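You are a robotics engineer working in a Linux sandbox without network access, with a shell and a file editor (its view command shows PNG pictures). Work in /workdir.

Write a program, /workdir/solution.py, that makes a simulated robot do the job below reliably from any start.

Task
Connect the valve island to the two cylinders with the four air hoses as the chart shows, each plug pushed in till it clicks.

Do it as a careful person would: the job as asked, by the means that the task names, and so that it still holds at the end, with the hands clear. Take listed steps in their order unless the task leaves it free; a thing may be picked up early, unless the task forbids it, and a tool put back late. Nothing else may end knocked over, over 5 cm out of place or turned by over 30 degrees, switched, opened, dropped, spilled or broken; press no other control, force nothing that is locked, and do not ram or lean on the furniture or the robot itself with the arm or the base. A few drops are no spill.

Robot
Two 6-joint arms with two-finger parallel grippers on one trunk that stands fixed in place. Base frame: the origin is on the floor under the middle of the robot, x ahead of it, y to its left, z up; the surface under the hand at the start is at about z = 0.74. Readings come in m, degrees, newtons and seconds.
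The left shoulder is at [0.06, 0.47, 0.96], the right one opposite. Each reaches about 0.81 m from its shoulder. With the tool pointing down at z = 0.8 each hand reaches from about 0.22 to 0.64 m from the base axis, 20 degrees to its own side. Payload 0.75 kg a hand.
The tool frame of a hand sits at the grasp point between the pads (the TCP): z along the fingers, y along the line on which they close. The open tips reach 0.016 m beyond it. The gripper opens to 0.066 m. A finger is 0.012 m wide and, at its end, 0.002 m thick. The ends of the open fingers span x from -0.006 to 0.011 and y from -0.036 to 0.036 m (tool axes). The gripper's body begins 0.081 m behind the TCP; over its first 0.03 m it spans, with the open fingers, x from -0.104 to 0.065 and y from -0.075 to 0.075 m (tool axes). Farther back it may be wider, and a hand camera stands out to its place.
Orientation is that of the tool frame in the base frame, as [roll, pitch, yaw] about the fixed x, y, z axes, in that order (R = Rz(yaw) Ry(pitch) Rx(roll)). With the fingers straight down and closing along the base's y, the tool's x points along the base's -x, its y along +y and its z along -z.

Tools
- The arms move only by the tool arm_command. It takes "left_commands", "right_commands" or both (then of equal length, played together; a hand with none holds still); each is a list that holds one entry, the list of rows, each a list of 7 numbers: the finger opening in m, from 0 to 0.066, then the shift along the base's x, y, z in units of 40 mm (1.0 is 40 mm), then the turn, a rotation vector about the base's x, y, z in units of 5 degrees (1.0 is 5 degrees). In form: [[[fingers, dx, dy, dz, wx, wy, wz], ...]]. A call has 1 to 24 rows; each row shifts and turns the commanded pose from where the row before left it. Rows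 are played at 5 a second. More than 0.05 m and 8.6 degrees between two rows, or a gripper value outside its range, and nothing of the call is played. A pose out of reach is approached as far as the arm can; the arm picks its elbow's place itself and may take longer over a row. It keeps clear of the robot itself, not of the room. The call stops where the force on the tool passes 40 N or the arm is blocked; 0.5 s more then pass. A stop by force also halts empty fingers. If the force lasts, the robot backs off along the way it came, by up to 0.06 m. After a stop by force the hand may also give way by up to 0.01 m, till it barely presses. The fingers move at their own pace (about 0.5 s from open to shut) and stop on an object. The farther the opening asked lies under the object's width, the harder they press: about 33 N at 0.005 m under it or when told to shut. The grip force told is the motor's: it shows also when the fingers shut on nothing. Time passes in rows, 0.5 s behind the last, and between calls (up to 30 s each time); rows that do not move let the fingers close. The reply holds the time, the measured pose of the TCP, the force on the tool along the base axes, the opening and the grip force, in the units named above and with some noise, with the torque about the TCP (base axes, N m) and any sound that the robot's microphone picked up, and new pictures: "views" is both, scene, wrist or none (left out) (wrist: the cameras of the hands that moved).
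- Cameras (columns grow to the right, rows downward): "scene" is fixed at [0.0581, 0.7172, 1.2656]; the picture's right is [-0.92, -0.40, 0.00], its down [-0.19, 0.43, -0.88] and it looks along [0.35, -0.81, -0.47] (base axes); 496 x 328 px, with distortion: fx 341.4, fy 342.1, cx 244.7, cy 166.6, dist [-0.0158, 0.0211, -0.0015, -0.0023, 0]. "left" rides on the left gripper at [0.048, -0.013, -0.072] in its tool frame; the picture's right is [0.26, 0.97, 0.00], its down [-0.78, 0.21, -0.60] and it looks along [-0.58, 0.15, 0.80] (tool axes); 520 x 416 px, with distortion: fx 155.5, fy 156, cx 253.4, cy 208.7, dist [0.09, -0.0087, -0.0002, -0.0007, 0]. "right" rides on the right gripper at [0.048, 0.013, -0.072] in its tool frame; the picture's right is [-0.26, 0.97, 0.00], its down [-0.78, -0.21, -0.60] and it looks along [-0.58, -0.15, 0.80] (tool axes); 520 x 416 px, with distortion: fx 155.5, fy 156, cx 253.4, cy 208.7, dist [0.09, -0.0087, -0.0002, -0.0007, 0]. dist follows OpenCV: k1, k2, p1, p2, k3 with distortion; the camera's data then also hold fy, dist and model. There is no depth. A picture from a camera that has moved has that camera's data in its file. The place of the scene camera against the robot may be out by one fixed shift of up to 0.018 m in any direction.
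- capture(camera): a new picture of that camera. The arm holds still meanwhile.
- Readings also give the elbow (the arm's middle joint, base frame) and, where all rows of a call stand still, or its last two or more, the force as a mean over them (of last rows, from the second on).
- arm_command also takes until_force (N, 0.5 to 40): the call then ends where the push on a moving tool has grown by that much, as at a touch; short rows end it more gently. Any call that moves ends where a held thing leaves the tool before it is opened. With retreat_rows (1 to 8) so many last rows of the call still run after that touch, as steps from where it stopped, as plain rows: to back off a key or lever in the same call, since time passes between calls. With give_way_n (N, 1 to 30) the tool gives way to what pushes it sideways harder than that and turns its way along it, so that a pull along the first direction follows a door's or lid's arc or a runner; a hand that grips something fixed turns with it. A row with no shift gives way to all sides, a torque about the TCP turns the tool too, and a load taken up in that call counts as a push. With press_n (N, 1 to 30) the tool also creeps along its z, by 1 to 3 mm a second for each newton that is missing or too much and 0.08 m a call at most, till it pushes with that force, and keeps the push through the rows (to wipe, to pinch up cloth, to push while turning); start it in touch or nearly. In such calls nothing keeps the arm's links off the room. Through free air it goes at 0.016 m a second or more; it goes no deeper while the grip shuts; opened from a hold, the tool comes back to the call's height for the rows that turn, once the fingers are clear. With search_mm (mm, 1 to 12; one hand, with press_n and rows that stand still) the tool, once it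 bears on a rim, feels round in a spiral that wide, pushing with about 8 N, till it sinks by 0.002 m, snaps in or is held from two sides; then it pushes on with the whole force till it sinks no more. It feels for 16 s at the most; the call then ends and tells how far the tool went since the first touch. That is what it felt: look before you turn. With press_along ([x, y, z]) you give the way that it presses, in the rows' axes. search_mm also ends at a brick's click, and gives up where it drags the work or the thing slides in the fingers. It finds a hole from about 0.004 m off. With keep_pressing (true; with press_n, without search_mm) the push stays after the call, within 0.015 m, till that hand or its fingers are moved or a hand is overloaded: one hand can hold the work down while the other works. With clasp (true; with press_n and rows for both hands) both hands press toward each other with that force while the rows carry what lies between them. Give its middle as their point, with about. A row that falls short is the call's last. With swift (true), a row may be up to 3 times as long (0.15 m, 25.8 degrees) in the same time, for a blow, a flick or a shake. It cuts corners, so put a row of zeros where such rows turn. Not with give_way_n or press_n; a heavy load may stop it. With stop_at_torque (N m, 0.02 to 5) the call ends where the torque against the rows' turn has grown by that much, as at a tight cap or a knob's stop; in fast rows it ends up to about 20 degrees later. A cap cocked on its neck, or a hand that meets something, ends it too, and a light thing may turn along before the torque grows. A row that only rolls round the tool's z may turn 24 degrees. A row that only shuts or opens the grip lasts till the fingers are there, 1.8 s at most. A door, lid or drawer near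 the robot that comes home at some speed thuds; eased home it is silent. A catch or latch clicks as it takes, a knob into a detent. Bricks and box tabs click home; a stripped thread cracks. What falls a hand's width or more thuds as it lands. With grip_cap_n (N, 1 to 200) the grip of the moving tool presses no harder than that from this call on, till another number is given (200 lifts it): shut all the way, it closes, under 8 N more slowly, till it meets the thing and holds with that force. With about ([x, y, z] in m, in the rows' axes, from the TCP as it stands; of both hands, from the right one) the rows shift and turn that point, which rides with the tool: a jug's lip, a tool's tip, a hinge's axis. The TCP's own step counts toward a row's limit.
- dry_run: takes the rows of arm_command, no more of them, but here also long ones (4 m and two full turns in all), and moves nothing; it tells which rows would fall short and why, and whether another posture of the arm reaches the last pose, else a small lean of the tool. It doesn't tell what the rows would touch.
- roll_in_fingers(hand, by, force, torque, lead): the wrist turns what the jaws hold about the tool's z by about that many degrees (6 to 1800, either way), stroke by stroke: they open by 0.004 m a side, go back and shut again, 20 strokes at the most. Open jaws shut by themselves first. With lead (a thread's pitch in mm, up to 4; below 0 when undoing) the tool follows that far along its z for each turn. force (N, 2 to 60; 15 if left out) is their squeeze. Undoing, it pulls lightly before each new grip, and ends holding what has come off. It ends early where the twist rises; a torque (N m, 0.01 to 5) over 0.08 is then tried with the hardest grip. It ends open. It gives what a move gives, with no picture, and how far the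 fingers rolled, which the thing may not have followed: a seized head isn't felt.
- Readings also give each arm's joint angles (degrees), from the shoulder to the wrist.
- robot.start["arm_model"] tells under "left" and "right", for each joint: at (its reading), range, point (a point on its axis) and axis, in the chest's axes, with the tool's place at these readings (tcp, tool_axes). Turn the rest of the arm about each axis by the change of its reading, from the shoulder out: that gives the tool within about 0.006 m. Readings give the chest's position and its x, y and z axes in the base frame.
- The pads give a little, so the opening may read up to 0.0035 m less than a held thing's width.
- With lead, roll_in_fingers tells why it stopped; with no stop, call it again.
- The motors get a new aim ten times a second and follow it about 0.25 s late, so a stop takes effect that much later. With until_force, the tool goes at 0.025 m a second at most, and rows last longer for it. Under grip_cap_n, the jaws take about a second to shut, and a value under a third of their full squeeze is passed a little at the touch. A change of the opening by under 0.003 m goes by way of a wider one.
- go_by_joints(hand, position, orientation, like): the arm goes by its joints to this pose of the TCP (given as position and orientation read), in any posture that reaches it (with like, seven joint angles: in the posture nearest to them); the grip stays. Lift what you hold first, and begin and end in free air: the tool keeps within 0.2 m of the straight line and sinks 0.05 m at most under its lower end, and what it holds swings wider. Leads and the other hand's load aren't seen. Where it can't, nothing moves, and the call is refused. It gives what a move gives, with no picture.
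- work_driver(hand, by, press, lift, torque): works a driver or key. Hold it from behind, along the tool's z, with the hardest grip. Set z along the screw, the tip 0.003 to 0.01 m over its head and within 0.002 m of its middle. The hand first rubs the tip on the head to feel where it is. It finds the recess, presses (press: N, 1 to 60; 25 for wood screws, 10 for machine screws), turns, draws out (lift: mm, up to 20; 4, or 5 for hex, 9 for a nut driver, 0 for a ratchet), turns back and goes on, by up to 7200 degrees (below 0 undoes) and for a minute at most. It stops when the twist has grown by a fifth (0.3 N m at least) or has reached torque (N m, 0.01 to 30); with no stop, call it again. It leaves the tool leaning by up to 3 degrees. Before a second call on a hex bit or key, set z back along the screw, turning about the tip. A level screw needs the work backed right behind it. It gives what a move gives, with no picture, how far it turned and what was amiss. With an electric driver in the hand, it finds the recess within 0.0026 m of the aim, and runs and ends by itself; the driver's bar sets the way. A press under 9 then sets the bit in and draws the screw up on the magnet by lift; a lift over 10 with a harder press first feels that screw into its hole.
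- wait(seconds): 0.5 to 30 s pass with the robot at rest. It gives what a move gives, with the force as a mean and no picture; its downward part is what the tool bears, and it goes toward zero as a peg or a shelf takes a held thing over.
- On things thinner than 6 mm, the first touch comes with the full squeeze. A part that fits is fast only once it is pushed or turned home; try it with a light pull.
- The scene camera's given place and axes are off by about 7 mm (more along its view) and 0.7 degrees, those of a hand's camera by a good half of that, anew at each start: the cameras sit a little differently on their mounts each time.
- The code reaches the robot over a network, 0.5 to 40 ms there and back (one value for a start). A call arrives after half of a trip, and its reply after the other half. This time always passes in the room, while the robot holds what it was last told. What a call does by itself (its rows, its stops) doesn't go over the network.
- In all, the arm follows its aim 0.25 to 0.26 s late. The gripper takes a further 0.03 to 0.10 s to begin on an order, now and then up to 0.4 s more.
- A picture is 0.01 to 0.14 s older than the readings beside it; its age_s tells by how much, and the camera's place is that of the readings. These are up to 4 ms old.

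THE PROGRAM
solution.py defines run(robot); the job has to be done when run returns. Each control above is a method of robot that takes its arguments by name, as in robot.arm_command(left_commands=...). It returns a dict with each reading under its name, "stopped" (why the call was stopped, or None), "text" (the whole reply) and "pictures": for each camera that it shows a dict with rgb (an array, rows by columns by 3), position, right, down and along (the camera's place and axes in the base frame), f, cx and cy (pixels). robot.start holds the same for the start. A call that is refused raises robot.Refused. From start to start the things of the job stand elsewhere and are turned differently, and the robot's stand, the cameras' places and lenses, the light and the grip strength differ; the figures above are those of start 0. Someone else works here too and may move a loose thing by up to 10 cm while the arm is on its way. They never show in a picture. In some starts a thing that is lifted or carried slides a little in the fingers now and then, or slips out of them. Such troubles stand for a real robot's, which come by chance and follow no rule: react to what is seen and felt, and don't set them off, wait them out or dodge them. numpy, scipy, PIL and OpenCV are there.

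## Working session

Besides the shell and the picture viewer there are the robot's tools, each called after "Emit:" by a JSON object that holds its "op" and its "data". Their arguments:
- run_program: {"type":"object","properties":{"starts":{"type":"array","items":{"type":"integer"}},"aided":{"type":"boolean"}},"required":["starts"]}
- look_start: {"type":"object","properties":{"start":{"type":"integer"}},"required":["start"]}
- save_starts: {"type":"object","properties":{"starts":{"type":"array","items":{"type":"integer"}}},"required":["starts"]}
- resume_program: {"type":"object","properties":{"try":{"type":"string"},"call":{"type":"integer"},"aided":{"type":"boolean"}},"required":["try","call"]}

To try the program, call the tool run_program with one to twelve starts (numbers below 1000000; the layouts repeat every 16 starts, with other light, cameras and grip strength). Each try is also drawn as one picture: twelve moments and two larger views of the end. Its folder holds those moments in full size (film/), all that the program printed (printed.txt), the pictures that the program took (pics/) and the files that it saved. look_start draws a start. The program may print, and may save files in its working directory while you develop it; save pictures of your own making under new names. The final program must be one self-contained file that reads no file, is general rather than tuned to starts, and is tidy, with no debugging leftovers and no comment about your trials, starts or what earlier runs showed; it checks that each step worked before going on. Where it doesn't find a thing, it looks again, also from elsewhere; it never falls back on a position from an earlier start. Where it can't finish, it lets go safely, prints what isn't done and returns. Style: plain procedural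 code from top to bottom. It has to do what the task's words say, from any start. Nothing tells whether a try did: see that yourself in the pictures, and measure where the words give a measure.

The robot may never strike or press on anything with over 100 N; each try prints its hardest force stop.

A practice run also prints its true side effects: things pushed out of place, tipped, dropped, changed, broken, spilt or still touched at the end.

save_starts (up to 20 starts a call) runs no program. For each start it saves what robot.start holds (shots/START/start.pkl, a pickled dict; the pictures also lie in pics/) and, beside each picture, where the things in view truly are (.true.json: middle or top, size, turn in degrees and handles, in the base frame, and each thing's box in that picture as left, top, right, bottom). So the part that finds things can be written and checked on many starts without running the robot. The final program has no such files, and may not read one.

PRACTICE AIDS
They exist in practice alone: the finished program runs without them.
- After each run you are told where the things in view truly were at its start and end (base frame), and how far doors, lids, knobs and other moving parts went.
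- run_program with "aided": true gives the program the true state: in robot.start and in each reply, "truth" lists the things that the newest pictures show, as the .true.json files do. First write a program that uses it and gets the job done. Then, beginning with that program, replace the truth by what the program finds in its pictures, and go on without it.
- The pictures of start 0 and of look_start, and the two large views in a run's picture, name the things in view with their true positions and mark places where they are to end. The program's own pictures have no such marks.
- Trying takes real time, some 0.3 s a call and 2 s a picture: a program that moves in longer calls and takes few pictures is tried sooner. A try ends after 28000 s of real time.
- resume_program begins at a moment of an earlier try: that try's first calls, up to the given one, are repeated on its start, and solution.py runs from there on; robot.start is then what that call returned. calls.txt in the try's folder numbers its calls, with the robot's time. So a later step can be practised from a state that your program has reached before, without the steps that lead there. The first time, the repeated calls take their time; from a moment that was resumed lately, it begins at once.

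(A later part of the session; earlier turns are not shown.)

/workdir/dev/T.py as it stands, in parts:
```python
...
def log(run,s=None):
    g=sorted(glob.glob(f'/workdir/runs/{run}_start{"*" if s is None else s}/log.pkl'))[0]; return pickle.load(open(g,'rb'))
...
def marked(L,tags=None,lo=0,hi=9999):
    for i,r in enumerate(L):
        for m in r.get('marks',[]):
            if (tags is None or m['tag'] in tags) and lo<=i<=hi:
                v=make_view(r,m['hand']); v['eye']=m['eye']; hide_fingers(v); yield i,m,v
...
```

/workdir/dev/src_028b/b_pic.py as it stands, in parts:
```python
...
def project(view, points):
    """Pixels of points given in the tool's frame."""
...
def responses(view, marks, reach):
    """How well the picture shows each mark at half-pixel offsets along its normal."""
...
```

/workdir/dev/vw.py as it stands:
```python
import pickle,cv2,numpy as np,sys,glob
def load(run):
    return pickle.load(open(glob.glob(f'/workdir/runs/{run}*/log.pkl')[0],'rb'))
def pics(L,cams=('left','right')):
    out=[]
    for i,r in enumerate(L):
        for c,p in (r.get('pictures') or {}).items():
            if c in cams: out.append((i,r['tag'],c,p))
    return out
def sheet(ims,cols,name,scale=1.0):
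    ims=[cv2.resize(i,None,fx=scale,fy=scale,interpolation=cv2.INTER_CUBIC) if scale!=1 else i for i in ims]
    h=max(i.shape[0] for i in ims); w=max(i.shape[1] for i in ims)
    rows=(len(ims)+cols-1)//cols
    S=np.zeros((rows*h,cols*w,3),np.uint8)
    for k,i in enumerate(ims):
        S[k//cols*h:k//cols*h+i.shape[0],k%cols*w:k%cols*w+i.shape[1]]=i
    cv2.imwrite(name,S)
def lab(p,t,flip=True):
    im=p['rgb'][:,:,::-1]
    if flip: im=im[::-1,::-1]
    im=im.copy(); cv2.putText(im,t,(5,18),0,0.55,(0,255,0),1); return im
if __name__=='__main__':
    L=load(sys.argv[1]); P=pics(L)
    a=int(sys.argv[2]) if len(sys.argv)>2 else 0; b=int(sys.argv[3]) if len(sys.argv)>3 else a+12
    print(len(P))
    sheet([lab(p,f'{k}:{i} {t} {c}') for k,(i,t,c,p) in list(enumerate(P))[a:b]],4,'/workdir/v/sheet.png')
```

```bash
cd /workdir; grep -n -E "rig|FAILED|eye|seen|held" runs/029_start58/trace.txt | cut -c1-190 | head -70; cat dev/t50.py; cat src/c_see.py
```

```text
1:[1] left eye [ 43.1 -13.1 -67.5] rig [-203.9  120.9  196.2] 0.995 1.91
2:[1] right eye [ 44.  15. -76.] rig [-193.2 -214.3  194. ] 0.977 1.52
3:[2]       right sees b(-67 -382 7.8 y-91 q2.3 m0.5) b(-144 -309 7.7 y-84 q2.3 m0.4) y(-205 -239 7.7 y-90 q2.2 m0.3)
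4:[3]       right sees b(-146 -313 7.8 y-88 q2.2 m0.4) y(-205 -243 7.8 y-90 q2.1 m0.3) y(119 -61 7.5 y5 q1.6 m0.3) y(92 -104 10.0 y-67 q1.6 m0.3)
5:[4]       right sees b(-67 -381 7.9 y-88 q2.3 m0.4) b(-144 -308 7.8 y-82 q2.2 m0.3) y(-32 -154 7.6 y-89 q2.2 m0.7)
6:[5]       right sees b(-149 -314 7.8 y-90 q2.1 m0.2) b(-68 -387 7.6 y-88 q2.1 m0.4) y(-34 -160 7.7 y-88 q2.2 m0.4) y(59 -94 7.8 y165 q1.4 m0.3) y(102 -79 7.7 y12 q1.4 m0.3) y(105 -89 7.8 y
7:[6]       right sees b(-69 -390 7.6 y-90 q2.1 m0.4) b(-147 -317 7.8 y-87 q2.0 m0.4) y(-209 -247 8.0 y-96 q2.2 m0.4) y(-34 -163 7.8 y-86 q2.2 m0.6) y(79 -113 7.9 y-112 q1.2 m0.1)
8:[7]       right sees b(-145 -320 7.9 y-87 q2.1 m0.3) y(-207 -249 8.0 y-96 q2.3 m0.4)
9:[7] right take yellow [-207.3 -249.3    8. ] -96 lean 0 room [30. 30.] berth -0.11 0.249
10:[8]       right sees y(-208 -248 10.3 y-100 q2.2 m0.4)
17:[16]   down [0.6 1.6 1.8] F[-2 -1 -1] seen z 10.3 dip -1
26:[32]   rig [ 1.2 -5.   4.3] [-1.2 -1.9 -0.4] edge 0.994 ring 0.547 all 159
34:[40]   down [ 1.8 -2.   7.6] F[-4  4  0] seen z 2.9 dip 2
36:[44] left held [2.4 0.2 8. ] tilt 15.5 yaw 0.4 roll 23 boot 0.47 metal 0.36 tip 0.67 w 16.7 reach 12.3
38:[45]   rig [ 1.6 -0.6  2.8] [-0.1  0.2  0.2] edge 0.973 ring 0.63 all 84
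41:[48]   rig [ 2.  -0.  -0.3] [0.2 0.7 0.1] edge 0.973 ring 0.588 all 96
42:[48]   seen [-7.2 -1.  -1. ] TRUE [515.   52.4  -8.7] yaw 1 pitch 3
49:[57] left held [ 4.9  0.7 10.3] tilt 16.0 yaw 0.4 roll 27 boot 0.44 metal 0.49 tip 0.91 w 16.7 reach 10.9
50:[57] FAILED the plug sat badly in the fingers
57:[78]       right sees b(-68 -383 7.8 y-93 q2.3 m0.4) b(-151 -314 7.7 y-103 q2.0 m0.3) y(-182 -395 7.8 y-91 q2.4 m0.5)
58:[79]       right sees b(-145 -312 7.9 y-80 q2.4 m0.6) b(-67 -381 7.7 y-89 q2.4 m0.4) y(-32 -155 7.7 y-88 q2.2 m0.6)
59:[80]       right sees b(-147 -318 7.7 y-80 q2.0 m0.3) b(-67 -387 7.6 y-82 q1.9 m0.3) y(-34 -160 7.8 y-88 q2.2 m0.4) y(88 -113 8.0 y-61 q1.5 m0.3) y(102 -80 7.7 y12 q1.5 m0.3) y(68 -71 10.
60:[81]       right sees b(-147 -320 7.8 y-79 q2.1 m0.5) b(-69 -390 7.6 y-90 q2.1 m0.4) y(-183 -403 7.6 y-85 q2.1 m0.2) y(-40 -164 7.7 y-103 q2.1 m0.4) y(108 -82 7.6 y20 q1.6 m0.3) y(91 -120
63:[83]   rig [ 4.  -5.4  6.5] [-1.1 -0.5 -0.3] edge 0.995 ring 0.476 all 162
64:[84]   rig [ 3.1 -5.5  2.7] [-0.8 -1.9  0.1] edge 0.991 ring 0.356 all 148
65:[85]   rig [ 3.4 -5.8  6.8] [-1.1 -0.2 -0.5] edge 0.994 ring 0.379 all 181
66:[85] FAILED the port 1B was not found
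67:[92]       right sees b(-147 -318 7.6 y-80 q2.0 m0.3) b(-68 -387 7.6 y-88 q2.0 m0.4) y(-35 -160 7.9 y-89 q2.2 m0.4) y(-185 -400 7.8 y-91 q1.8 m0.1) y(94 -78 11.1 y26 q1.5 m0.3) y(92 -112 
68:[93]       right sees b(-147 -321 7.7 y-79 q2.1 m0.5) b(-69 -390 7.7 y-89 q2.1 m0.4) y(-185 -404 7.6 y-91 q2.3 m0.4) y(-52 -144 7.8 y174 q1.9 m0.2) y(108 -83 7.5 y19 q1.7 m0.5) y(64 -94 7
72:[96]   rig [ 4.  -6.3  7.1] [-1.1  0.3 -0.4] edge 0.994 ring 0.47 all 167
73:[97]   rig [ 8.  -4.8  9.7] [-0.9  1.6  0. ] edge 0.994 ring 0.31 all 145
74:[98]   rig [ 3.7 -5.7  7.1] [-1.1 -0.1 -0.5] edge 0.995 ring 0.324 all 181
75:[98] FAILED the port 1B was not found
76:[105]       right sees b(-67 -383 7.7 y-93 q2.3 m0.5) b(-145 -314 7.7 y-85 q2.1 m0.4) y(-182 -395 7.8 y-91 q2.4 m0.5)
77:[106]       right sees b(-147 -320 7.7 y-79 q2.3 m0.5) b(-69 -390 7.6 y-90 q2.1 m0.4) y(-185 -403 7.6 y-92 q2.4 m0.5) y(-43 -162 7.8 y-117 q2.1 m0.3) y(110 -82 7.5 y21 q1.5 m0.3)
78:[107]       right sees b(-141 -307 7.7 y-81 q2.5 m0.7) b(-62 -377 7.8 y-89 q2.2 m0.4) y(-179 -389 7.9 y-92 q2.5 m0.5)
81:[109]   rig [ 5.  -5.3  7.9] [-1.1  0.4 -0.3] edge 0.995 ring 0.469 all 173
82:[110]   rig [ 3.5 -5.2  3. ] [-0.8 -1.9  0.1] edge 0.994 ring 0.283 all 142
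83:[111]   rig [ 3.4 -5.7  6.8] [-1.  -0.  -0.6] edge 0.994 ring 0.31 all 181
84:[111] FAILED the port 1B was not found
85:[118]       right sees b(-67 -383 7.6 y-93 q2.3 m0.5) b(-150 -314 7.7 y-99 q2.0 m0.4) y(-182 -395 7.7 y-91 q2.4 m0.5)
86:[119]       right sees b(-141 -308 7.9 y-80 q2.2 m0.7) b(-62 -378 7.8 y-86 q2.2 m0.4) y(-179 -390 7.9 y-92 q2.5 m0.5)
87:[120]       right sees b(-64 -380 7.9 y-94 q2.2 m0.5) b(-141 -310 7.7 y-78 q2.1 m0.6) y(-179 -392 7.9 y-91 q2.2 m0.3)
88:[121]       right sees b(-144 -316 7.8 y-74 q2.1 m0.5) y(-183 -399 7.7 y-91 q2.4 m0.5) y(94 -104 10.2 y-63 q1.6 m0.4) y(118 -62 7.6 y5 q1.6 m0.4)
89:[122]       right sees b(-145 -312 7.7 y-80 q2.4 m0.5) b(-67 -381 7.8 y-88 q2.3 m0.5) y(-32 -156 7.7 y-89 q2.3 m0.7)
92:[124]   rig [ -2.  -11.1   9.8] [ 1.6 -1.6  1.4] edge 0.997 ring 0.462 all 149
93:[125]   rig [ 3.6 -5.   3.6] [-0.8 -1.5  0.1] edge 0.995 ring 0.396 all 150
94:[126]   rig [ 3.5 -6.1  6.7] [-1.  -0.1 -0.5] edge 0.995 ring 0.424 all 182
95:[126] FAILED the port 1B was not found
96:[133]       right sees b(-141 -310 7.7 y-79 q2.2 m0.6) b(-65 -380 7.9 y-95 q2.2 m0.4) y(-180 -392 7.9 y-96 q2.2 m0.4)
97:[134]       right sees b(-145 -317 7.9 y-80 q2.2 m0.5) y(-183 -399 7.8 y-92 q2.3 m0.5) y(95 -103 10.1 y-66 q1.6 m0.4) y(113 -51 7.4 y38 q1.5 m0.2)
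98:[135]       right sees b(-145 -312 7.8 y-81 q2.4 m0.5) b(-67 -381 7.8 y-88 q2.2 m0.4) y(-32 -155 7.6 y-88 q2.3 m0.7)
103:[139]   rig [ 4.3 -5.   4.5] [-0.9 -0.7 -0.2] edge 0.995 ring 0.603 all 167
110:[146]   down [-1.4 -0.3 11.7] F[-2  2  1] seen z -2.4 dip 1
112:[150] left held [ 3.6  0.7 10.2] tilt 14.7 yaw -0.6 roll 27 boot 0.52 metal 0.47 tip 0.82 w 16.7 reach 11
114:[151]   rig [ 0.8 -0.   2.3] [-0.4  0.2 -0. ] edge 0.973 ring 0.542 all 86
117:[154]   rig [-0.1 -0.2 -0.1] [-0.  -0.2 -0. ] edge 0.995 ring 0.516 all 96
118:[154]   seen [-7.6  0.3 -0.9] TRUE [514.   53.4  -6.7] yaw 1 pitch 3
125:[163] left held [ 3.2  0.7 11.2] tilt 14.4 yaw -0.5 roll 27 boot 0.54 metal 0.51 tip 0.95 w 16.7 reach 11.4
127:[164]   rig [-0.1 -0.   0.1] [0.3 0.1 0. ] edge 0.957 ring 0.714 all 92
130:[167]   rig [ 0.1 -0.2  0.4] [-0.2  0.1  0. ] edge 0.993 ring 0.388 all 100
131:[168]   rig [-0.   0.1  0. ] [-0.2  0.1 -0.1] edge 0.974 ring 0.713 all 93
134:[171]   rig [-0.6 -0.6  0.6] [ 0.2 -0.   0.2] edge 0.994 ring 0.399 all 113
135:[172]   rig [ 0.1  0.1 -0. ] [ 0.  -0.3  0.2] edge 0.957 ring 0.329 all 77
136:[172] FAILED the port 1B was not made out
144:[194]       right sees b(-66 -383 7.8 y-86 q2.3 m0.5) b(-145 -315 7.8 y-77 q2.0 m0.4) y(-191 -388 7.9 y-93 q2.3 m0.4)
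145:[195]       right sees b(-147 -318 7.9 y-77 q2.2 m0.5) y(-191 -392 7.7 y-87 q2.0 m0.2) y(91 -105 10.1 y-70 q1.6 m0.4) y(118 -63 7.6 y7 q1.6 m0.4)
146:[196]       right sees b(-147 -313 7.8 y-80 q2.5 m0.5) b(-66 -382 7.7 y-88 q2.4 m0.5) y(-32 -155 7.6 y-90 q2.4 m0.6)
147:[197]       right sees b(-68 -387 7.6 y-90 q2.3 m0.5) b(-148 -319 7.7 y-78 q2.1 m0.4) y(-35 -160 7.8 y-88 q2.2 m0.3) y(88 -115 8.0 y-62 q1.5 m0.3) y(73 -68 7.7 y132 q1.4 m0.3)
148:[198]       right sees b(-148 -321 7.7 y-78 q2.0 m0.4) b(-69 -390 7.7 y-90 q2.0 m0.4) y(-194 -396 7.6 y-92 q2.3 m0.5) y(-35 -164 7.8 y-92 q2.1 m0.3) y(110 -82 7.6 y18 q1.4 m0.3)
from T import *
run,s=sys.argv[1],int(sys.argv[2]); idx=[int(a) for a in sys.argv[3].split(',')]; tag=sys.argv[4].split(',')
box=eval(sys.argv[5]) if len(sys.argv)>5 else None; sc=int(sys.argv[6]) if len(sys.argv)>6 else 1; cols=int(sys.argv[7]) if len(sys.argv)>7 else 3
L=log(run,s); ims=[]
for i,m,v in marked(L,tag,min(idx),max(idx)):
    if i in idx:
        ims.append(draw(i,m,v,box,sc))
        if len(sys.argv)>8: ims.append(draw(i,m,v,box,sc,True))
sheet(ims,cols,'/workdir/v/a.png')

# ---------------------------------------------------------------- the fingers

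FINGER_X = 0.0025       # middle of a finger along the tool's x
FINGER_END = 0.016      # its end along the tool's z
# Sections of a finger: height above its end, front, rear, inner and outer face.
FINGER_SECTIONS = MM * np.array([(0, -5, 5, 0.5, 1), (39, -12.3, 12.3, 3, 18), (56, -23, 18, 5.5, 21),
                                 (67.5, -28.5, 28, 7, 22.5), (95, -22, 12.5, 10, 25.5)])
# The ends of a finger's front edge, as far up as it can meet the face of a port.
FINGER_FRONT = np.array([[FINGER_X - 0.005, 0, FINGER_END], [FINGER_X - 0.0224, 0, FINGER_END - 0.05]])


def finger_marks(opening):
    marks, run = [], 0.028
    for side in (1, -1):
        front = np.array([FINGER_X - 0.005, side * opening / 2, FINGER_END])
        rear = front + 0.010 * X
        outer = rear + side * 0.0008 * Y
        marks += [segment(front, rear, 8, Z, DARK)[1:-1],
                  segment(front, front + run * np.array([-0.204, 0, -1]), 16, -X, DARK)[1:],
                  segment(outer, outer + run * np.array([0.204, side * 0.424, -1]), 16,
                          X + 0.3 * side * Y, DARK)[1:]]
    return np.vstack(marks)


def locate_camera(views):
    """Where the camera truly sits on its hand, from the open fingers in several pictures."""
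    view = dict(views[0], grey=np.mean([v["grey"] for v in views], axis=0))
    marks = finger_marks(view["opening"])
    shifts = lattice(*[np.arange(-20, 21, 2) * MM] * 3)
    shift = shifts[contrast(view, marks, marks[:, :3] - shifts[:, None], 2).argmax()]
    shift, _ = fit_outline(view, lambda s: placed(marks, -s, np.eye(3)), shift, np.zeros(3),
                           np.full(3, 6 * MM), (4, 2, 1.5))
    return view["eye"] + shift


def hide(view, sections):
    """Strikes a solid off the picture; it is given as a chain of convex sections in the tool's frame."""
    pixels = (project(view, sections) * 16).astype(np.int32)
    for pair in zip(pixels, pixels[1:]):
        cv2.fillConvexPoly(view["clear"], cv2.convexHull(np.vstack(pair)), 0, cv2.LINE_8, 4)


def hide_fingers(view):
    steps = np.arange(0, len(FINGER_SECTIONS) - 0.99, 0.5)
    sections = np.array([np.interp(steps, np.arange(len(column)), column) for column in FINGER_SECTIONS.T]).T
    for side in (1, -1):
        hide(view, np.array([lattice(FINGER_X + np.linspace(front, rear, 3),
                                     side * (view["opening"] / 2 + np.linspace(inner, outer, 3)),
                                     [FINGER_END - up]) for up, front, rear, inner, outer in sections]))
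    view["clear"] = cv2.erode(view["clear"], np.ones((3, 3), np.uint8))


# ---------------------------------------------------------------- the rig

PLATE_FRONT, PLATE_BACK, PLATE_END, PLATE_TOP = -0.004, 0.108, 0.469, 0.010
BLOCK_TOP = 0.080
BLOCKS = [(0.0, 0.095)] + [(y, 0.0198) for y in PORT_Y.values() if abs(y) > 0.1]   # middle, half width
RING_X, RING_RADIUS = -0.0015, 0.00725


def port_centre(name):
    return np.array([RING_X, PORT_Y[name], PORT_Z])


def ring_marks(name, count):
    angle = np.arange(count) * 2 * np.pi / count
    outward = np.c_[np.zeros(count), np.cos(angle), np.sin(angle)]
    return np.c_[port_centre(name) + RING_RADIUS * outward, np.cross(X, outward), outward,
                 np.full(count, RING)]


def block_marks():
    """The feet and sides of the blocks, and the ends of the plate."""
    marks = []
    for y, half in BLOCKS:
        marks.append(segment((0, y - half, PLATE_TOP), (0, y + half, PLATE_TOP), int(half / 0.005), Z, DARK))
        marks += [segment((0, y + k * half, PLATE_TOP), (0, y + k * half, BLOCK_TOP), 10, k * Y, STEP)
                  for k in (1, -1)]
    for k in (1, -1):
        corner = (PLATE_BACK, k * PLATE_END, PLATE_TOP)
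        marks += [segment((PLATE_FRONT, k * PLATE_END, PLATE_TOP), corner, 8, k * Y, DARK),
                  segment((PLATE_BACK, k * 0.41, PLATE_TOP), corner, 4, X + Z, DARK)]
    return np.vstack(marks)


EDGE_MARKS = segment((PLATE_FRONT, -PLATE_END, 0), (PLATE_FRONT, PLATE_END, 0), 120, -X - Z, DARK)
# The top edges are rounded and seem to shift with the light, so they serve for rough fits only.
TOP_MARKS = np.vstack([segment((0, y - half, BLOCK_TOP), (0, y + half, BLOCK_TOP), 16, Z, STEP)
                       for y, half in BLOCKS])


def rig_marks(ports):
    return np.vstack([EDGE_MARKS, block_marks()] + [ring_marks(name, 16) for name in ports])


def share(support):
    """How much of these marks, as far as they are in sight, was found."""
    return np.nansum(support) / max(np.isfinite(support).sum(), 12)


def seen_from(marks, place, axes):
    """Marks of the rig's frame in the frame of a tool that stands at place with these axes."""
    return np.c_[(marks[:, :3] - place) @ axes, marks[:, 3:6] @ axes, marks[:, 6:9] @ axes, marks[:, 9]]


def refine_in_rig(view, marks, start, prior, spread, reaches):
    """The tool's place and axes in the rig's frame, and the support of each mark."""
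    values = np.r_[start[0], turn_between(prior[1], start[1])]
    values, support = fit_outline(
        view, lambda v: seen_from(marks, v[:3], turn(v[3:]) @ prior[1]), values,
        np.r_[prior[0], 0, 0, 0], np.array(spread), reaches)
    return (values[:3], turn(values[3:]) @ prior[1]), support


def best_in_rig(view, marks, guesses, spread):
    """The best of the fits from several guesses, each good to so many metres and radians."""
    fits = [refine_in_rig(view, marks, guess, guess, np.repeat(spread, 3), (5, 3, 2, 1.5)) for guess in guesses]
    return max(fits, key=lambda f: np.nansum(f[1]))


def look_alikes(pose, centre):
    """Poses swung about a port, from which its ring and the plate's edge look nearly the same."""
    poses = []
    for pitch, sway in lattice([0, -2.5, 2.5], [0, -2.5, 2.5]):
        swing = turn((pitch * Y + sway * unit(X + Z)) * DEG)
        poses.append((centre + swing @ (pose[0] - centre) + 0.0025 * pitch * unit(X - Z), swing @ pose[1]))
    return poses


def search_rig(view, marks, prior, slack):
    """Finds the plate's front edge, then the rings above it; slack is how far off the prior may be."""
    place, axes = prior
    trials = lattice(np.arange(-1, 1.001, 0.02) * (0.7 * slack + 0.15 * np.hypot(place[0], place[2])),
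                     np.arange(-15, 15.1, 1.0) * DEG)
    turns = Rotation.from_rotvec(trials[:, 1:] * Z).as_matrix() @ axes
    moved = (EDGE_MARKS[::2, :3] - place - trials[:, :1, None] * X) @ turns
    _, normal, _, _ = responses(view, seen_from(EDGE_MARKS[::2], place, axes), 1)
    pixels = project(view, moved)
    inside, outside = (sample(view["grey"], pixels + k * normal) for k in (-2, 2))
    far = np.minimum(outside, sample(view["grey"], pixels + 7 * normal))
    seen = in_sight(view, pixels)
    best = (np.clip((far - inside) / (far + inside + 10), -0.1, 0.45) * seen).sum(1).argmax()
    start = (place + trials[best, 0] * X, turns[best])
    start, _ = refine_in_rig(view, EDGE_MARKS, start, start, [0.01, 1e-4, 1e-4, 1e-3, 1e-3, 0.05], (4, 2))

    # Each lean of the hand puts that edge elsewhere on the table; the rings tell which is right.
    eye = view["eye"]
    ends = unit(seen_from(segment((PLATE_FRONT, start[0][1] - 0.1, 0), (PLATE_FRONT, start[0][1] + 0.1, 0), 2, Z, DARK), *start)[:, :3] - eye)
    blue = cv2.GaussianBlur(view["blue"], (0, 0), 1.5)
    rings = np.array([ring_marks(name, 6)[:, :3] for name in PORT_Y])
    centres = rings.mean(1, keepdims=True)
    spots = np.concatenate([rings, centres + 2.2 * (rings - centres)], axis=1)
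    slides = np.arange(-slack, slack, 0.002)
    found = []
    for lean in lattice(np.arange(-9, 9.1, 1.5) * DEG, np.arange(-9, 9.1, 1.5) * DEG, [0]):
        tool = turn(lean) @ start[1]
        lines, origin = ends @ tool.T, tool @ eye + place[2] * Z
        near, far = origin - lines * (origin[2] / lines[:, 2:])
        square = turn(np.arctan2(far[0] - near[0], far[1] - near[1]) * Z)
        at = np.array([PLATE_FRONT - (square @ near)[0], place[1], place[2]])
        moved = (spots - at - slides[:, None, None, None] * Y) @ (square @ tool)
        pixels = project(view, moved)
        colour = sample(blue, pixels)
        score = np.clip(np.minimum(colour[..., :6].mean(-1), 2 * colour[..., :6].min(-1) - colour[..., 6:].min(-1))
                        - colour[..., 6:].mean(-1), 0, 0.05)
        score = (np.sqrt(score) * in_sight(view, pixels[..., 0, :])).sum(1)
        found.append((score.max(), at + slides[score.argmax()] * Y, square @ tool))
    found.sort(key=lambda f: -f[0])
    spread = [slack / 2 + 0.002] * 2 + [0.003] + [0.07] * 3
    fits = [refine_in_rig(view, marks, f[1:], prior, spread, (5, 3, 2, 1.5)) for f in found[:4]]
    return max(fits, key=lambda f: np.nansum(f[1]))
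```

```bash
cd /workdir/dev; python t50.py 029 58 83,167 rig "(130,100,400,330)" 3 2 bare; cat ../src/b_pic.py
```

```text
# ---------------------------------------------------------------- pictures

def make_view(reply, hand):
    """A hand's picture with its grey and colour maps and the poses that belong to it."""
    picture = reply["pictures"][hand]
    tcp, tool = read_pose(reply, hand)
    u, _, vt = np.linalg.svd(np.array([picture[k] for k in ("right", "down", "along")]).T)
    rgb = np.asarray(picture["rgb"], np.float32)
    mat = rgb[:150].reshape(-1, 3)
    mat = mat[(mat.min(1) > 0.7 * mat.max(1)) & (mat.min(1) > 40) & (mat.max(1) < 250)]
    if len(mat) > 500:
        cast = np.median(mat / mat.mean(1, keepdims=True), axis=0)
        rgb = rgb / cast.astype(np.float32)
    red, green, blue = cv2.split(rgb)
    total = cv2.GaussianBlur(red + green + blue, (0, 0), 1.0) + 30
    return {"hand": hand, "lens": picture, "tcp": tcp, "tool": tool,
            "opening": reply[hand + "_grip_width"],
            "eye": tool.T @ (np.array(picture["position"]) - tcp), "axes": tool.T @ u @ vt,
            "clear": np.pad(np.ones(np.subtract(red.shape, 8), np.uint8), 4),
            "grey": (red + green + blue) / 3, "hue": (blue - red) / 2,
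            "blue": (blue - red) / total, "yellow": (0.5 * (red + green) - blue) / total}


def project(view, points):
    """Pixels of points given in the tool's frame."""
    lens = view["lens"]
    local = (points - view["eye"]) @ view["axes"]
    depth = np.maximum(local[..., 2], 1e-3)
    x, y = np.clip(local[..., 0] / depth, -2, 2), np.clip(local[..., 1] / depth, -2, 2)
    k1, k2, p1, p2, k3 = lens["dist"]
    r2 = x * x + y * y
    gain = 1 + r2 * (k1 + r2 * (k2 + r2 * k3))
    u = x * gain + 2 * p1 * x * y + p2 * (r2 + 2 * x * x)
    v = y * gain + p1 * (r2 + 2 * y * y) + 2 * p2 * x * y
    return np.stack([lens["f"] * u + lens["cx"], lens["fy"] * v + lens["cy"]], -1)


def sight_lines(view, pixels):
    """Directions of pixels in the tool's frame."""
    lens = view["lens"]
    matrix = np.array([[lens["f"], 0, lens["cx"]], [0, lens["fy"], lens["cy"]], [0, 0, 1.0]])
    flat = cv2.undistortPointsIter(np.asarray(pixels, float).reshape(-1, 1, 2), matrix,
                                   np.array(lens["dist"], float), None, None, (3, 40, 1e-8))
    flat = flat.reshape(-1, 2)
    return unit(np.c_[flat, np.ones(len(flat))]) @ view["axes"].T


def sample(image, pixels):
    return map_coordinates(image, [pixels[..., 1], pixels[..., 0]], order=1, mode="nearest")


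def in_sight(view, pixels):
    """Whether these pixels lie in the picture, with nothing known to be in front of them."""
    rows, columns = view["clear"].shape
    u, v = np.moveaxis(np.clip(np.rint(pixels), 0, [columns - 1, rows - 1]).astype(int), -1, 0)
    return view["clear"][v, u] > 0


# ---------------------------------------------------------------- fitting outlines

def segment(start, end, count, outward, kind):
    """Marks along an edge, as rows of point, tangent, outward direction and kind."""
    start, end = np.array(start, float), np.array(end, float)
    points = start + (np.arange(count)[:, None] + 0.5) / count * (end - start)
    return np.c_[points, np.tile(np.r_[unit(end - start), outward, kind], (count, 1))]


# Kinds of mark: darker inside, any step in grey, the end of a colour, a blue line.
DARK, STEP, BLUE, YELLOW, RING = range(5)


def responses(view, marks, reach):
    """How well the picture shows each mark at half-pixel offsets along its normal."""
    points, kinds = marks[:, :3], marks[:, 9]
    pixels = project(view, points)
    tangent = unit(project(view, points + 1e-4 * marks[:, 3:6]) - pixels)
    normal = tangent[:, ::-1] * [1, -1]
    outward = project(view, points + 1e-4 * marks[:, 6:9]) - pixels
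    normal *= np.where((normal * outward).sum(1) < 0, -1, 1)[:, None]
    offsets = np.arange(-reach - 2, reach + 2.01, 0.5)
    grid = (pixels[:, None, None] + offsets[:, None, None] * normal[:, None, None]
            + np.array([-1.0, 0, 1])[:, None] * tangent[:, None, None])
    score = np.zeros((len(marks), len(offsets) - 8))
    for kind in np.unique(kinds):
        mine = kinds == kind
        grey = sample(view["grey"], grid[mine]).mean(2)
        scale = 0.15 * grey.mean(1, keepdims=True) + 6
        step = (grey[:, 6:-2] - grey[:, 2:-6]) / scale
        if kind in (DARK, STEP):
            score[mine] = step if kind == DARK else np.abs(step)
            continue
        colour = sample(view["yellow" if kind == YELLOW else "blue"], grid[mine]).mean(2)
        if kind == RING:
            score[mine] = (colour[:, 4:-4] - 0.5 * (colour[:, :-8] + colour[:, 8:])) / 0.04
        else:
            hue = sample(view["hue"], grid[mine]).mean(2)
            score[mine] = (np.clip((colour[:, :-8] - colour[:, 8:]) / 0.10, 0, 1)
                           * 1.5 * np.hypot(step, (hue[:, 6:-2] - hue[:, 2:-6]) / scale))
    return pixels, normal, offsets[4:-4], score


def match(view, marks, reach):
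    """The nearest clear edge of each mark: its pixel, its normal and how far to trust it."""
    pixels, normal, offsets, score = responses(view, marks, reach)
    inner = score[:, 1:-1]
    peaks = np.where((inner >= score[:, :-2]) & (inner >= score[:, 2:]), inner, 0)
    best = np.argmax(np.sqrt(np.maximum(peaks, 0)) / (1 + (offsets[1:-1] / reach) ** 2), axis=1)
    rows = np.arange(len(marks))
    low, top, high = (score[rows, best + k] for k in range(3))
    shift = offsets[best + 1] + 0.25 * np.clip((high - low) / np.maximum(2 * top - low - high, 1e-6), -1, 1)
    trust = np.clip((peaks[rows, best] - 0.25) / 0.75, 0, 1) * in_sight(view, pixels)
    return pixels + shift[:, None] * normal, normal, trust


def fit_outline(view, outline, values, prior, spread, reaches):
    """Moves the values till outline(values), marks in the tool's frame, lies on the picture.

    Returns the values and, for each mark, how well the picture bears it out (0 to 1,
    or nan where it cannot be seen).
    """
    values = np.array(values, float)
    for reach in reaches:
        marks = outline(values)
        found, normal, trust = match(view, marks, reach)
        seen = in_sight(view, project(view, marks[:, :3]))

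        def misses(trial):
            return ((project(view, outline(trial)[:, :3]) - found) * normal).sum(1)

        miss = misses(values)
        slopes = np.array([(misses(values + 1e-3 * d) - miss) / 1e-3 for d in np.diag(spread)]).T
        step = np.zeros(len(values))
        for scale in (0.5 * reach, 0.3 * reach, 0.2 * reach + 0.2, 0.2 * reach + 0.2):
            weight = trust / (1 + ((miss + slopes @ step) / scale) ** 2) ** 2 / (2 * scale ** 2)
            step = -np.linalg.solve(slopes.T @ (weight[:, None] * slopes) + np.eye(len(values)),
                                    slopes.T @ (weight * miss) + (values - prior) / spread)
        values += step * spread
    support = trust * np.exp(-0.5 * (misses(values) / 0.8) ** 2)
    return values, np.where(seen, support, np.nan)


def contrast(view, marks, moved, gap):
    """Mean contrast across the marks for each set of their moved points."""
    _, normal, _, _ = responses(view, marks, 1)
    pixels = project(view, moved)
    inside = sample(view["grey"], pixels - gap * normal)
    outside = sample(view["grey"], pixels + gap * normal)
    return (np.clip((outside - inside) / (outside + inside + 10), -0.3, 0.3)
            * in_sight(view, pixels)).mean(-1)


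def lattice(*axes):
    return np.stack(np.meshgrid(*axes, indexing="ij"), -1).reshape(-1, len(axes))
```

View /workdir/v/a.png

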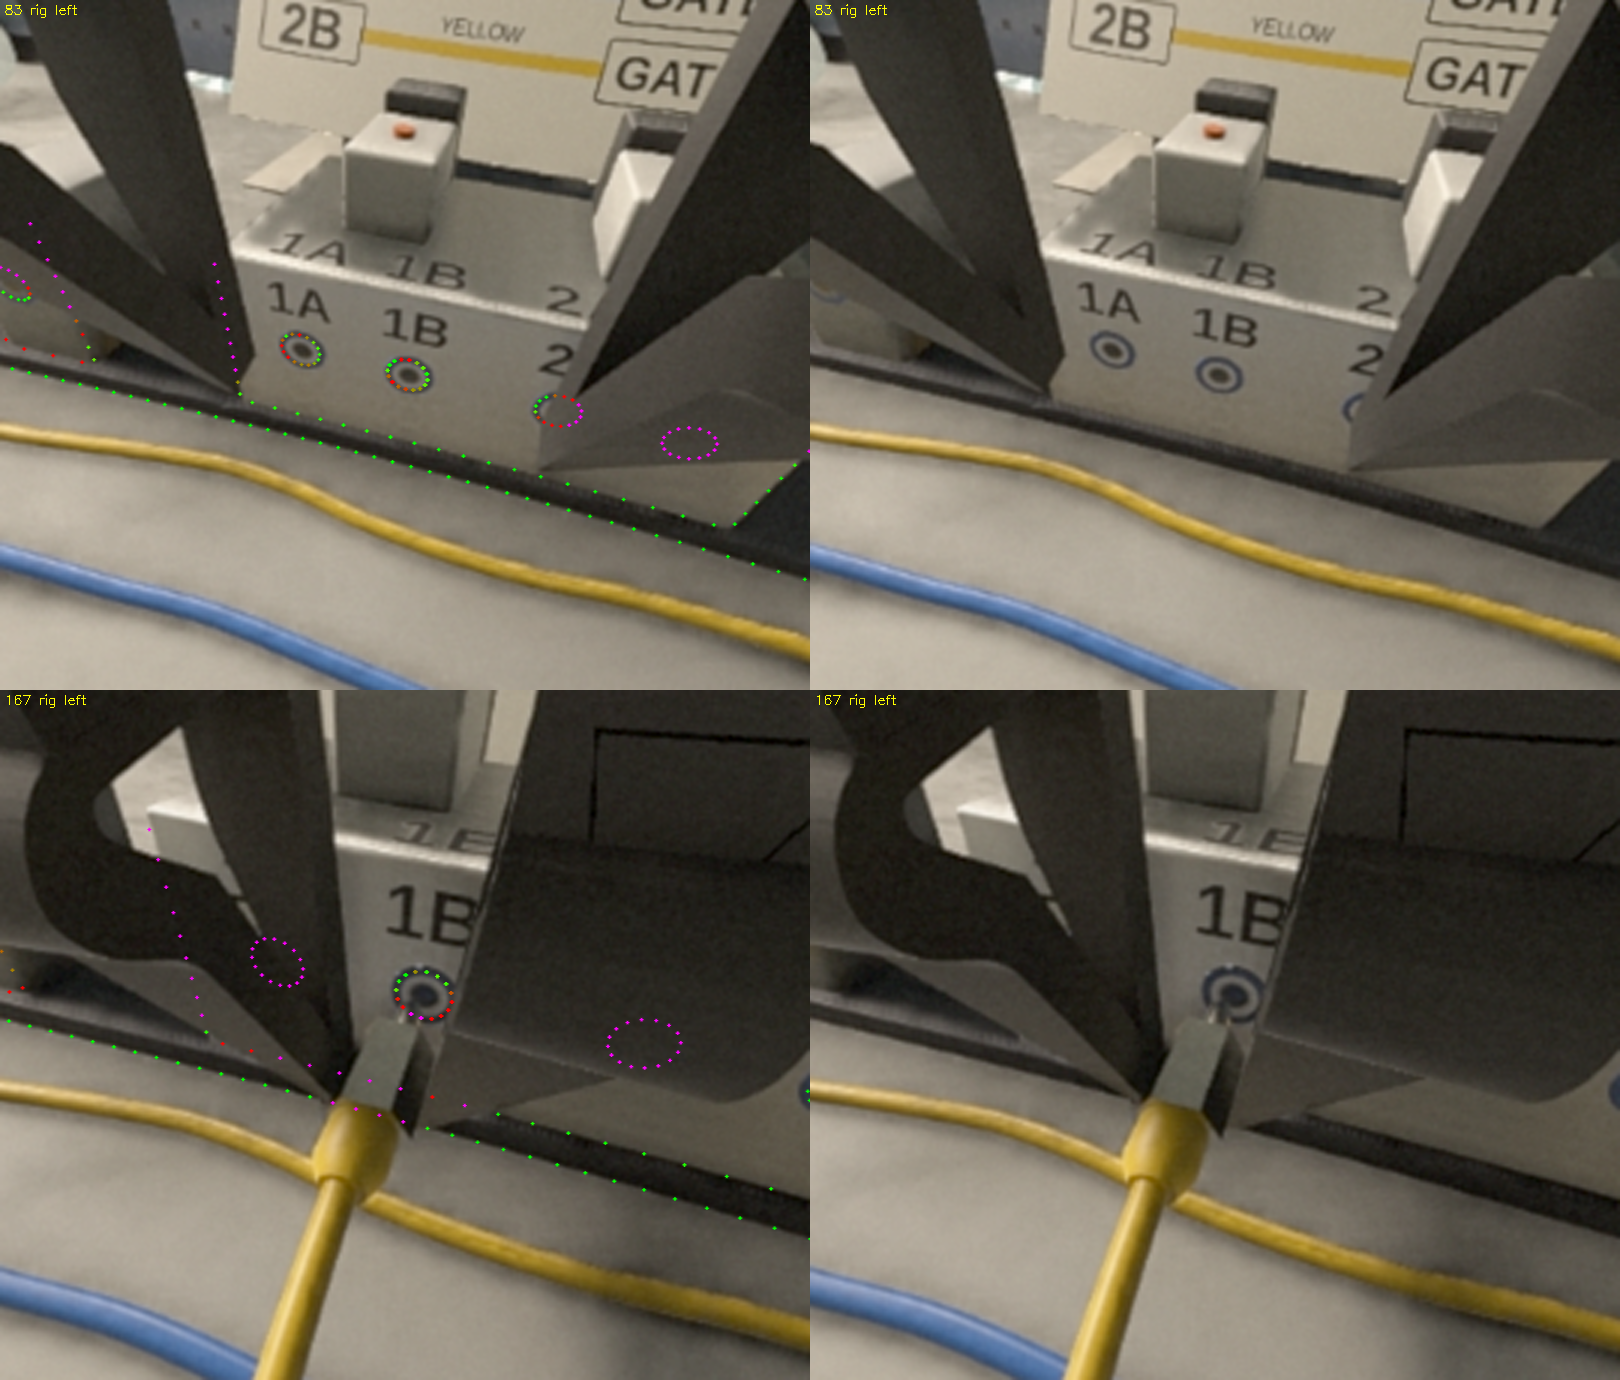

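```bash
cd /workdir/dev; cat > t62.py <<'E'
from T import *
run,s=sys.argv[1],int(sys.argv[2]); idx=[int(a) for a in sys.argv[3].split(',')]
L=log(run,s); ims=[]
for i,m,v in marked(L,['rig'],min(idx),max(idx)):
    if i not in idx: continue
    mk=m['marks'][-16:]; px=project(v,mk[:,:3]); c=px.mean(0).round().astype(int)
    R=20; sl=np.s_[c[1]-R:c[1]+R,c[0]-R:c[0]+R]
    for im in (v['lens']['rgb'][sl][...,::-1], np.repeat(np.clip(128+v['blue'][sl]*1000,0,255)[...,None],3,2), np.repeat(np.clip(v['grey'][sl]*1.5,0,255)[...,None],3,2)):
        im=cv2.resize(im.astype(np.uint8),None,fx=10,fy=10,interpolation=cv2.INTER_NEAREST)
        for p,su in zip(px,m['support'][-16:]):
            cv2.circle(im,tuple(((p-c+R+.5)*10).astype(int)),3,(255,0,255) if np.isnan(su) else (0,int(255*su),int(255*(1-su))),-1)
        ims.append(im[::-1,::-1].copy())
    _,_,off,sc=responses(v,mk,2)
    print(i,'peak',sc.max(1).round(2),'\n   at',off[sc.argmax(1)],'\n   sup',m['support'][-16:])
sheet(ims,3,'/workdir/v/a.png')
E
python t62.py 029 58 83,164,167
```

```text
83 peak [0.84 1.11 1.09 0.75 1.02 1.01 1.11 1.   0.81 0.72 0.64 0.69 0.62 0.63 0.54 0.55] 
   at [-0.5  0.   0.  -1.5 -1.5 -1.  -1.  -0.5  0.   0.  -0.5 -0.5 -1.  -1.  -1.5 -0.5] 
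   sup [0.68 1.   0.99 0.   0.   0.52 0.63 0.93 0.74 0.62 0.39 0.39 0.17 0.27 0.   0.28]
164 peak [0.99 1.15 1.2  1.36 1.13 0.99 1.1  1.13 0.87 0.84 0.67 0.49 0.34 0.71 0.69 0.54] 
   at [0.  0.  0.  0.  0.  0.  0.  0.5 0.  0.  0.  1.5 0.  0.5 0.  0. ] 
   sup [0.99 0.97 0.99 1.   1.   0.96 0.96 0.92 0.8  0.76 0.55 0.   0.12 0.43 0.58 0.38]
167 peak [0.71 0.94 1.01 0.54 0.96 0.75 0.82 0.42 0.54 0.58 0.52 0.52 0.81 0.29 0.11 0.31] 
   at [ 0.   0.   0.   0.  -0.5  0.   0.   0.  -2.  -2.   1.5  2.  -1.  -2.   2.   0. ] 
   sup [0.61 0.92 1.   0.37 0.82 0.66 0.76 0.22 0.   0.   0.   0.    nan  nan 0.   0.07]
```

View /workdir/v/a.png

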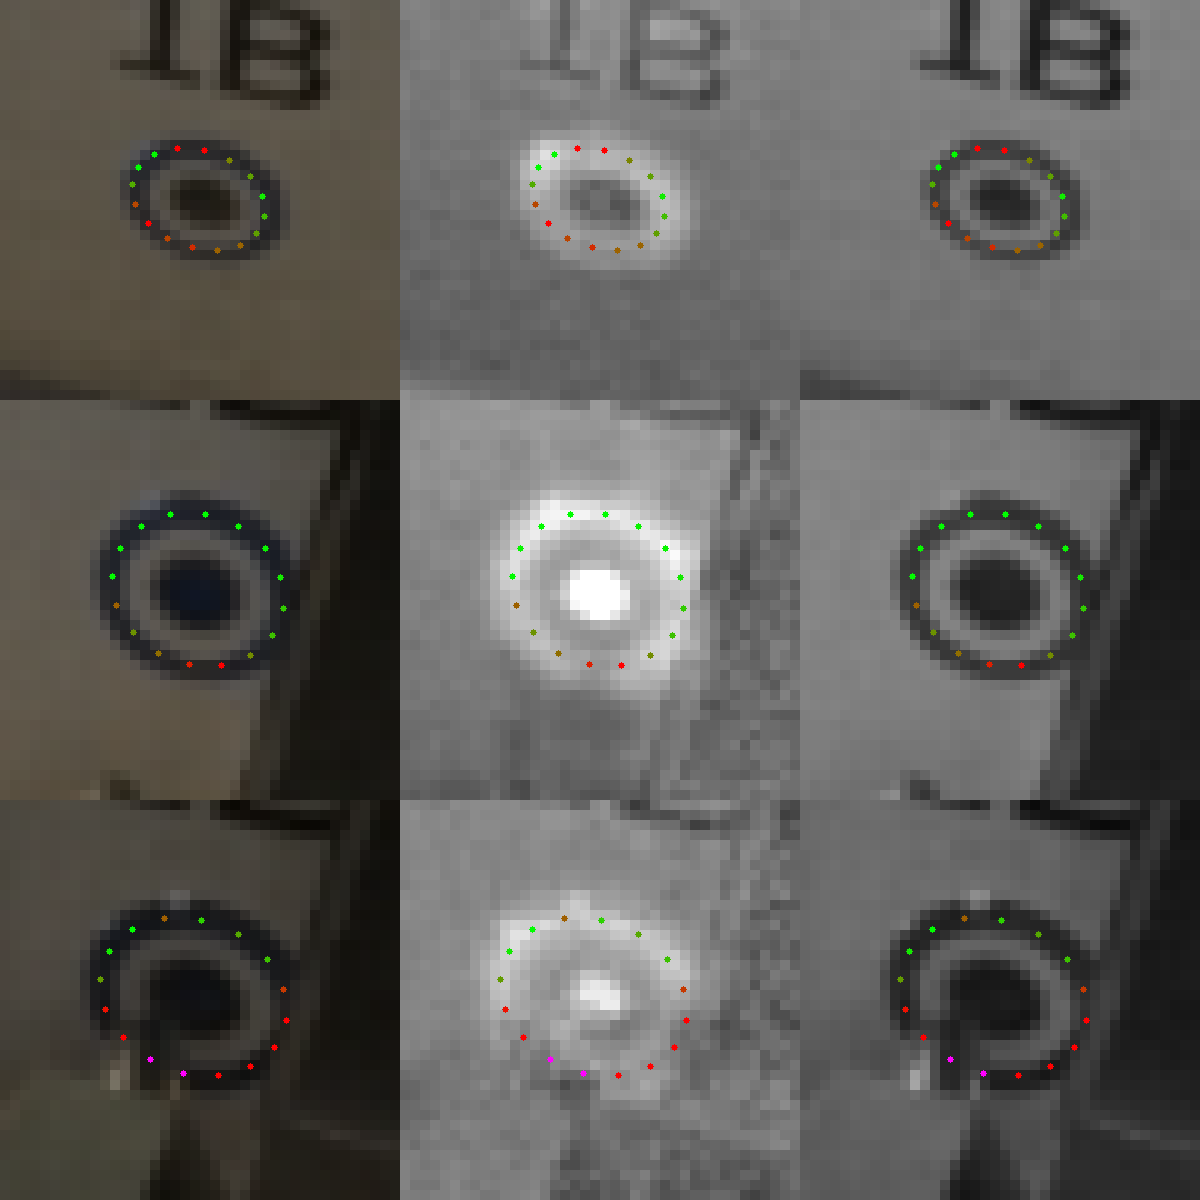

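```bash
cd /workdir/dev; cat t55.py t56.py; ls -la chain.pkl; df -h /workdir | tail -1; ls ../runs | awk -F_ '{print $1}' | uniq -c | tail -8
```

```text
import sys,time,glob,re; sys.path.insert(0,'dev')
import T
from T import *
from multiprocessing import Pool
C=pickle.load(open('dev/chain.pkl','rb'))
SRC=''.join(l for l in open('src/f_job.py') if not l.rstrip().endswith('#DBG'))
def setup(c,rm,cell=None):
    r,m=rm; h=m['hand']; p,a=read_pose(r,h)
    # heading from the lean is not logged: take it from the reading's yaw against the fit
    yaw=turn_between(a,m['now'][1])[2]
    cell={'reply':r,'heading':turn(yaw*Z),'filled':m['filled']}
    arm={'cell':cell,'hand':h,'eye':m['eye'],'plug':None,'side':SIDE[h]}; T.set_pose_now(arm,m['now']); return arm
def work(k):
    c=C[k]; arm=setup(c,c['port']); port=c['port'][1]['port']; extra=VAR.get('pre',lambda c,arm:None)(c,arm)
    T.set_pose_now(arm,c['port'][1]['fit']) if VAR.get('quick',1) else None
    e=np.arange(-28,29,4)*MM
    fit=c['port'][1]['fit']; now=c['port'][1]['now']
    T.set_pose_now(arm,now); d=fit[0]-now[0]+turn_between(now[1],fit[1])[[1,0,2]]*0
    ok=T.sight_rig(arm,port,e[1:-1],e[1:-1])
    arm['plug']={'pose':c['held']}
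    for r,m in c['near']:
        arm['cell']['reply']=r; ok=T.sight_rig(arm,port,m['guesses'])
    tip=(T.tip_now(arm)-before_port(port,0))/MM
    return c['true']-tip,ok,extra
def go(name,var,subs,ks=None):
    global VAR; VAR=var; s=SRC
    for a,b in subs: assert a in s,a; s=s.replace(a,b)
    exec(s,T.__dict__); ks=list(ks or range(len(C)))
    with Pool(2) as p: R=p.map(work,ks,2)
    E=np.array([r[0] for r in R]); bad=np.array([C[k]['tag'][3:5] in('42','46') for k in ks]); cyl=np.array([abs(PORT_Y[C[k]['port'][1]['port']])>0.1 for k in ks])
    pickle.dump(R,open('/tmp/r55%s.pkl'%name,'wb')); np.set_printoptions(precision=1)
    print(name,'fail',sum(not r[1] for r in R))
    for t,q in (('usual valve',~bad&~cyl),('usual cyl',~bad&cyl),('42/46 valve',bad&~cyl),('42/46 cyl',bad&cyl)):
        if q.any(): print('  %-12s n%3d x'%(t,q.sum()),np.percentile(E[q,0],[0,10,50,90,100]),'z',np.percentile(E[q,2],[0,10,50,90,100]))
    return R
if __name__=='__main__':
    go('v0',{},[])
    go('v1',{},[('''top, ring, ring])''','''ring, ring]); marks = marks[(np.abs(marks[:, 2] - BLOCK_TOP) > 1e-6) | (marks[:, 0] != 0)]''')])
from t55 import *
def worst(R):
    for k,r in enumerate(R):
        if np.abs(r[0]-[0.7,0,0.6])[[0,2]].max()>2.2 or not r[1]: print('    ',k,C[k]['tag'],C[k]['port'][1]['port'],r[0],r[1],'was',C[k]['true']-C[k]['seen'])
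if __name__=='__main__':
    worst(go('v4',{},[]))
-rw-r--r-- 1 agent agent 378890484 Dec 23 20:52 chain.pkl
/dev/vda        252G   11G   71G  13% /
      1 022
      8 023
      1 024
      1 025
     10 026
     10 027
      8 028
     10 029
```

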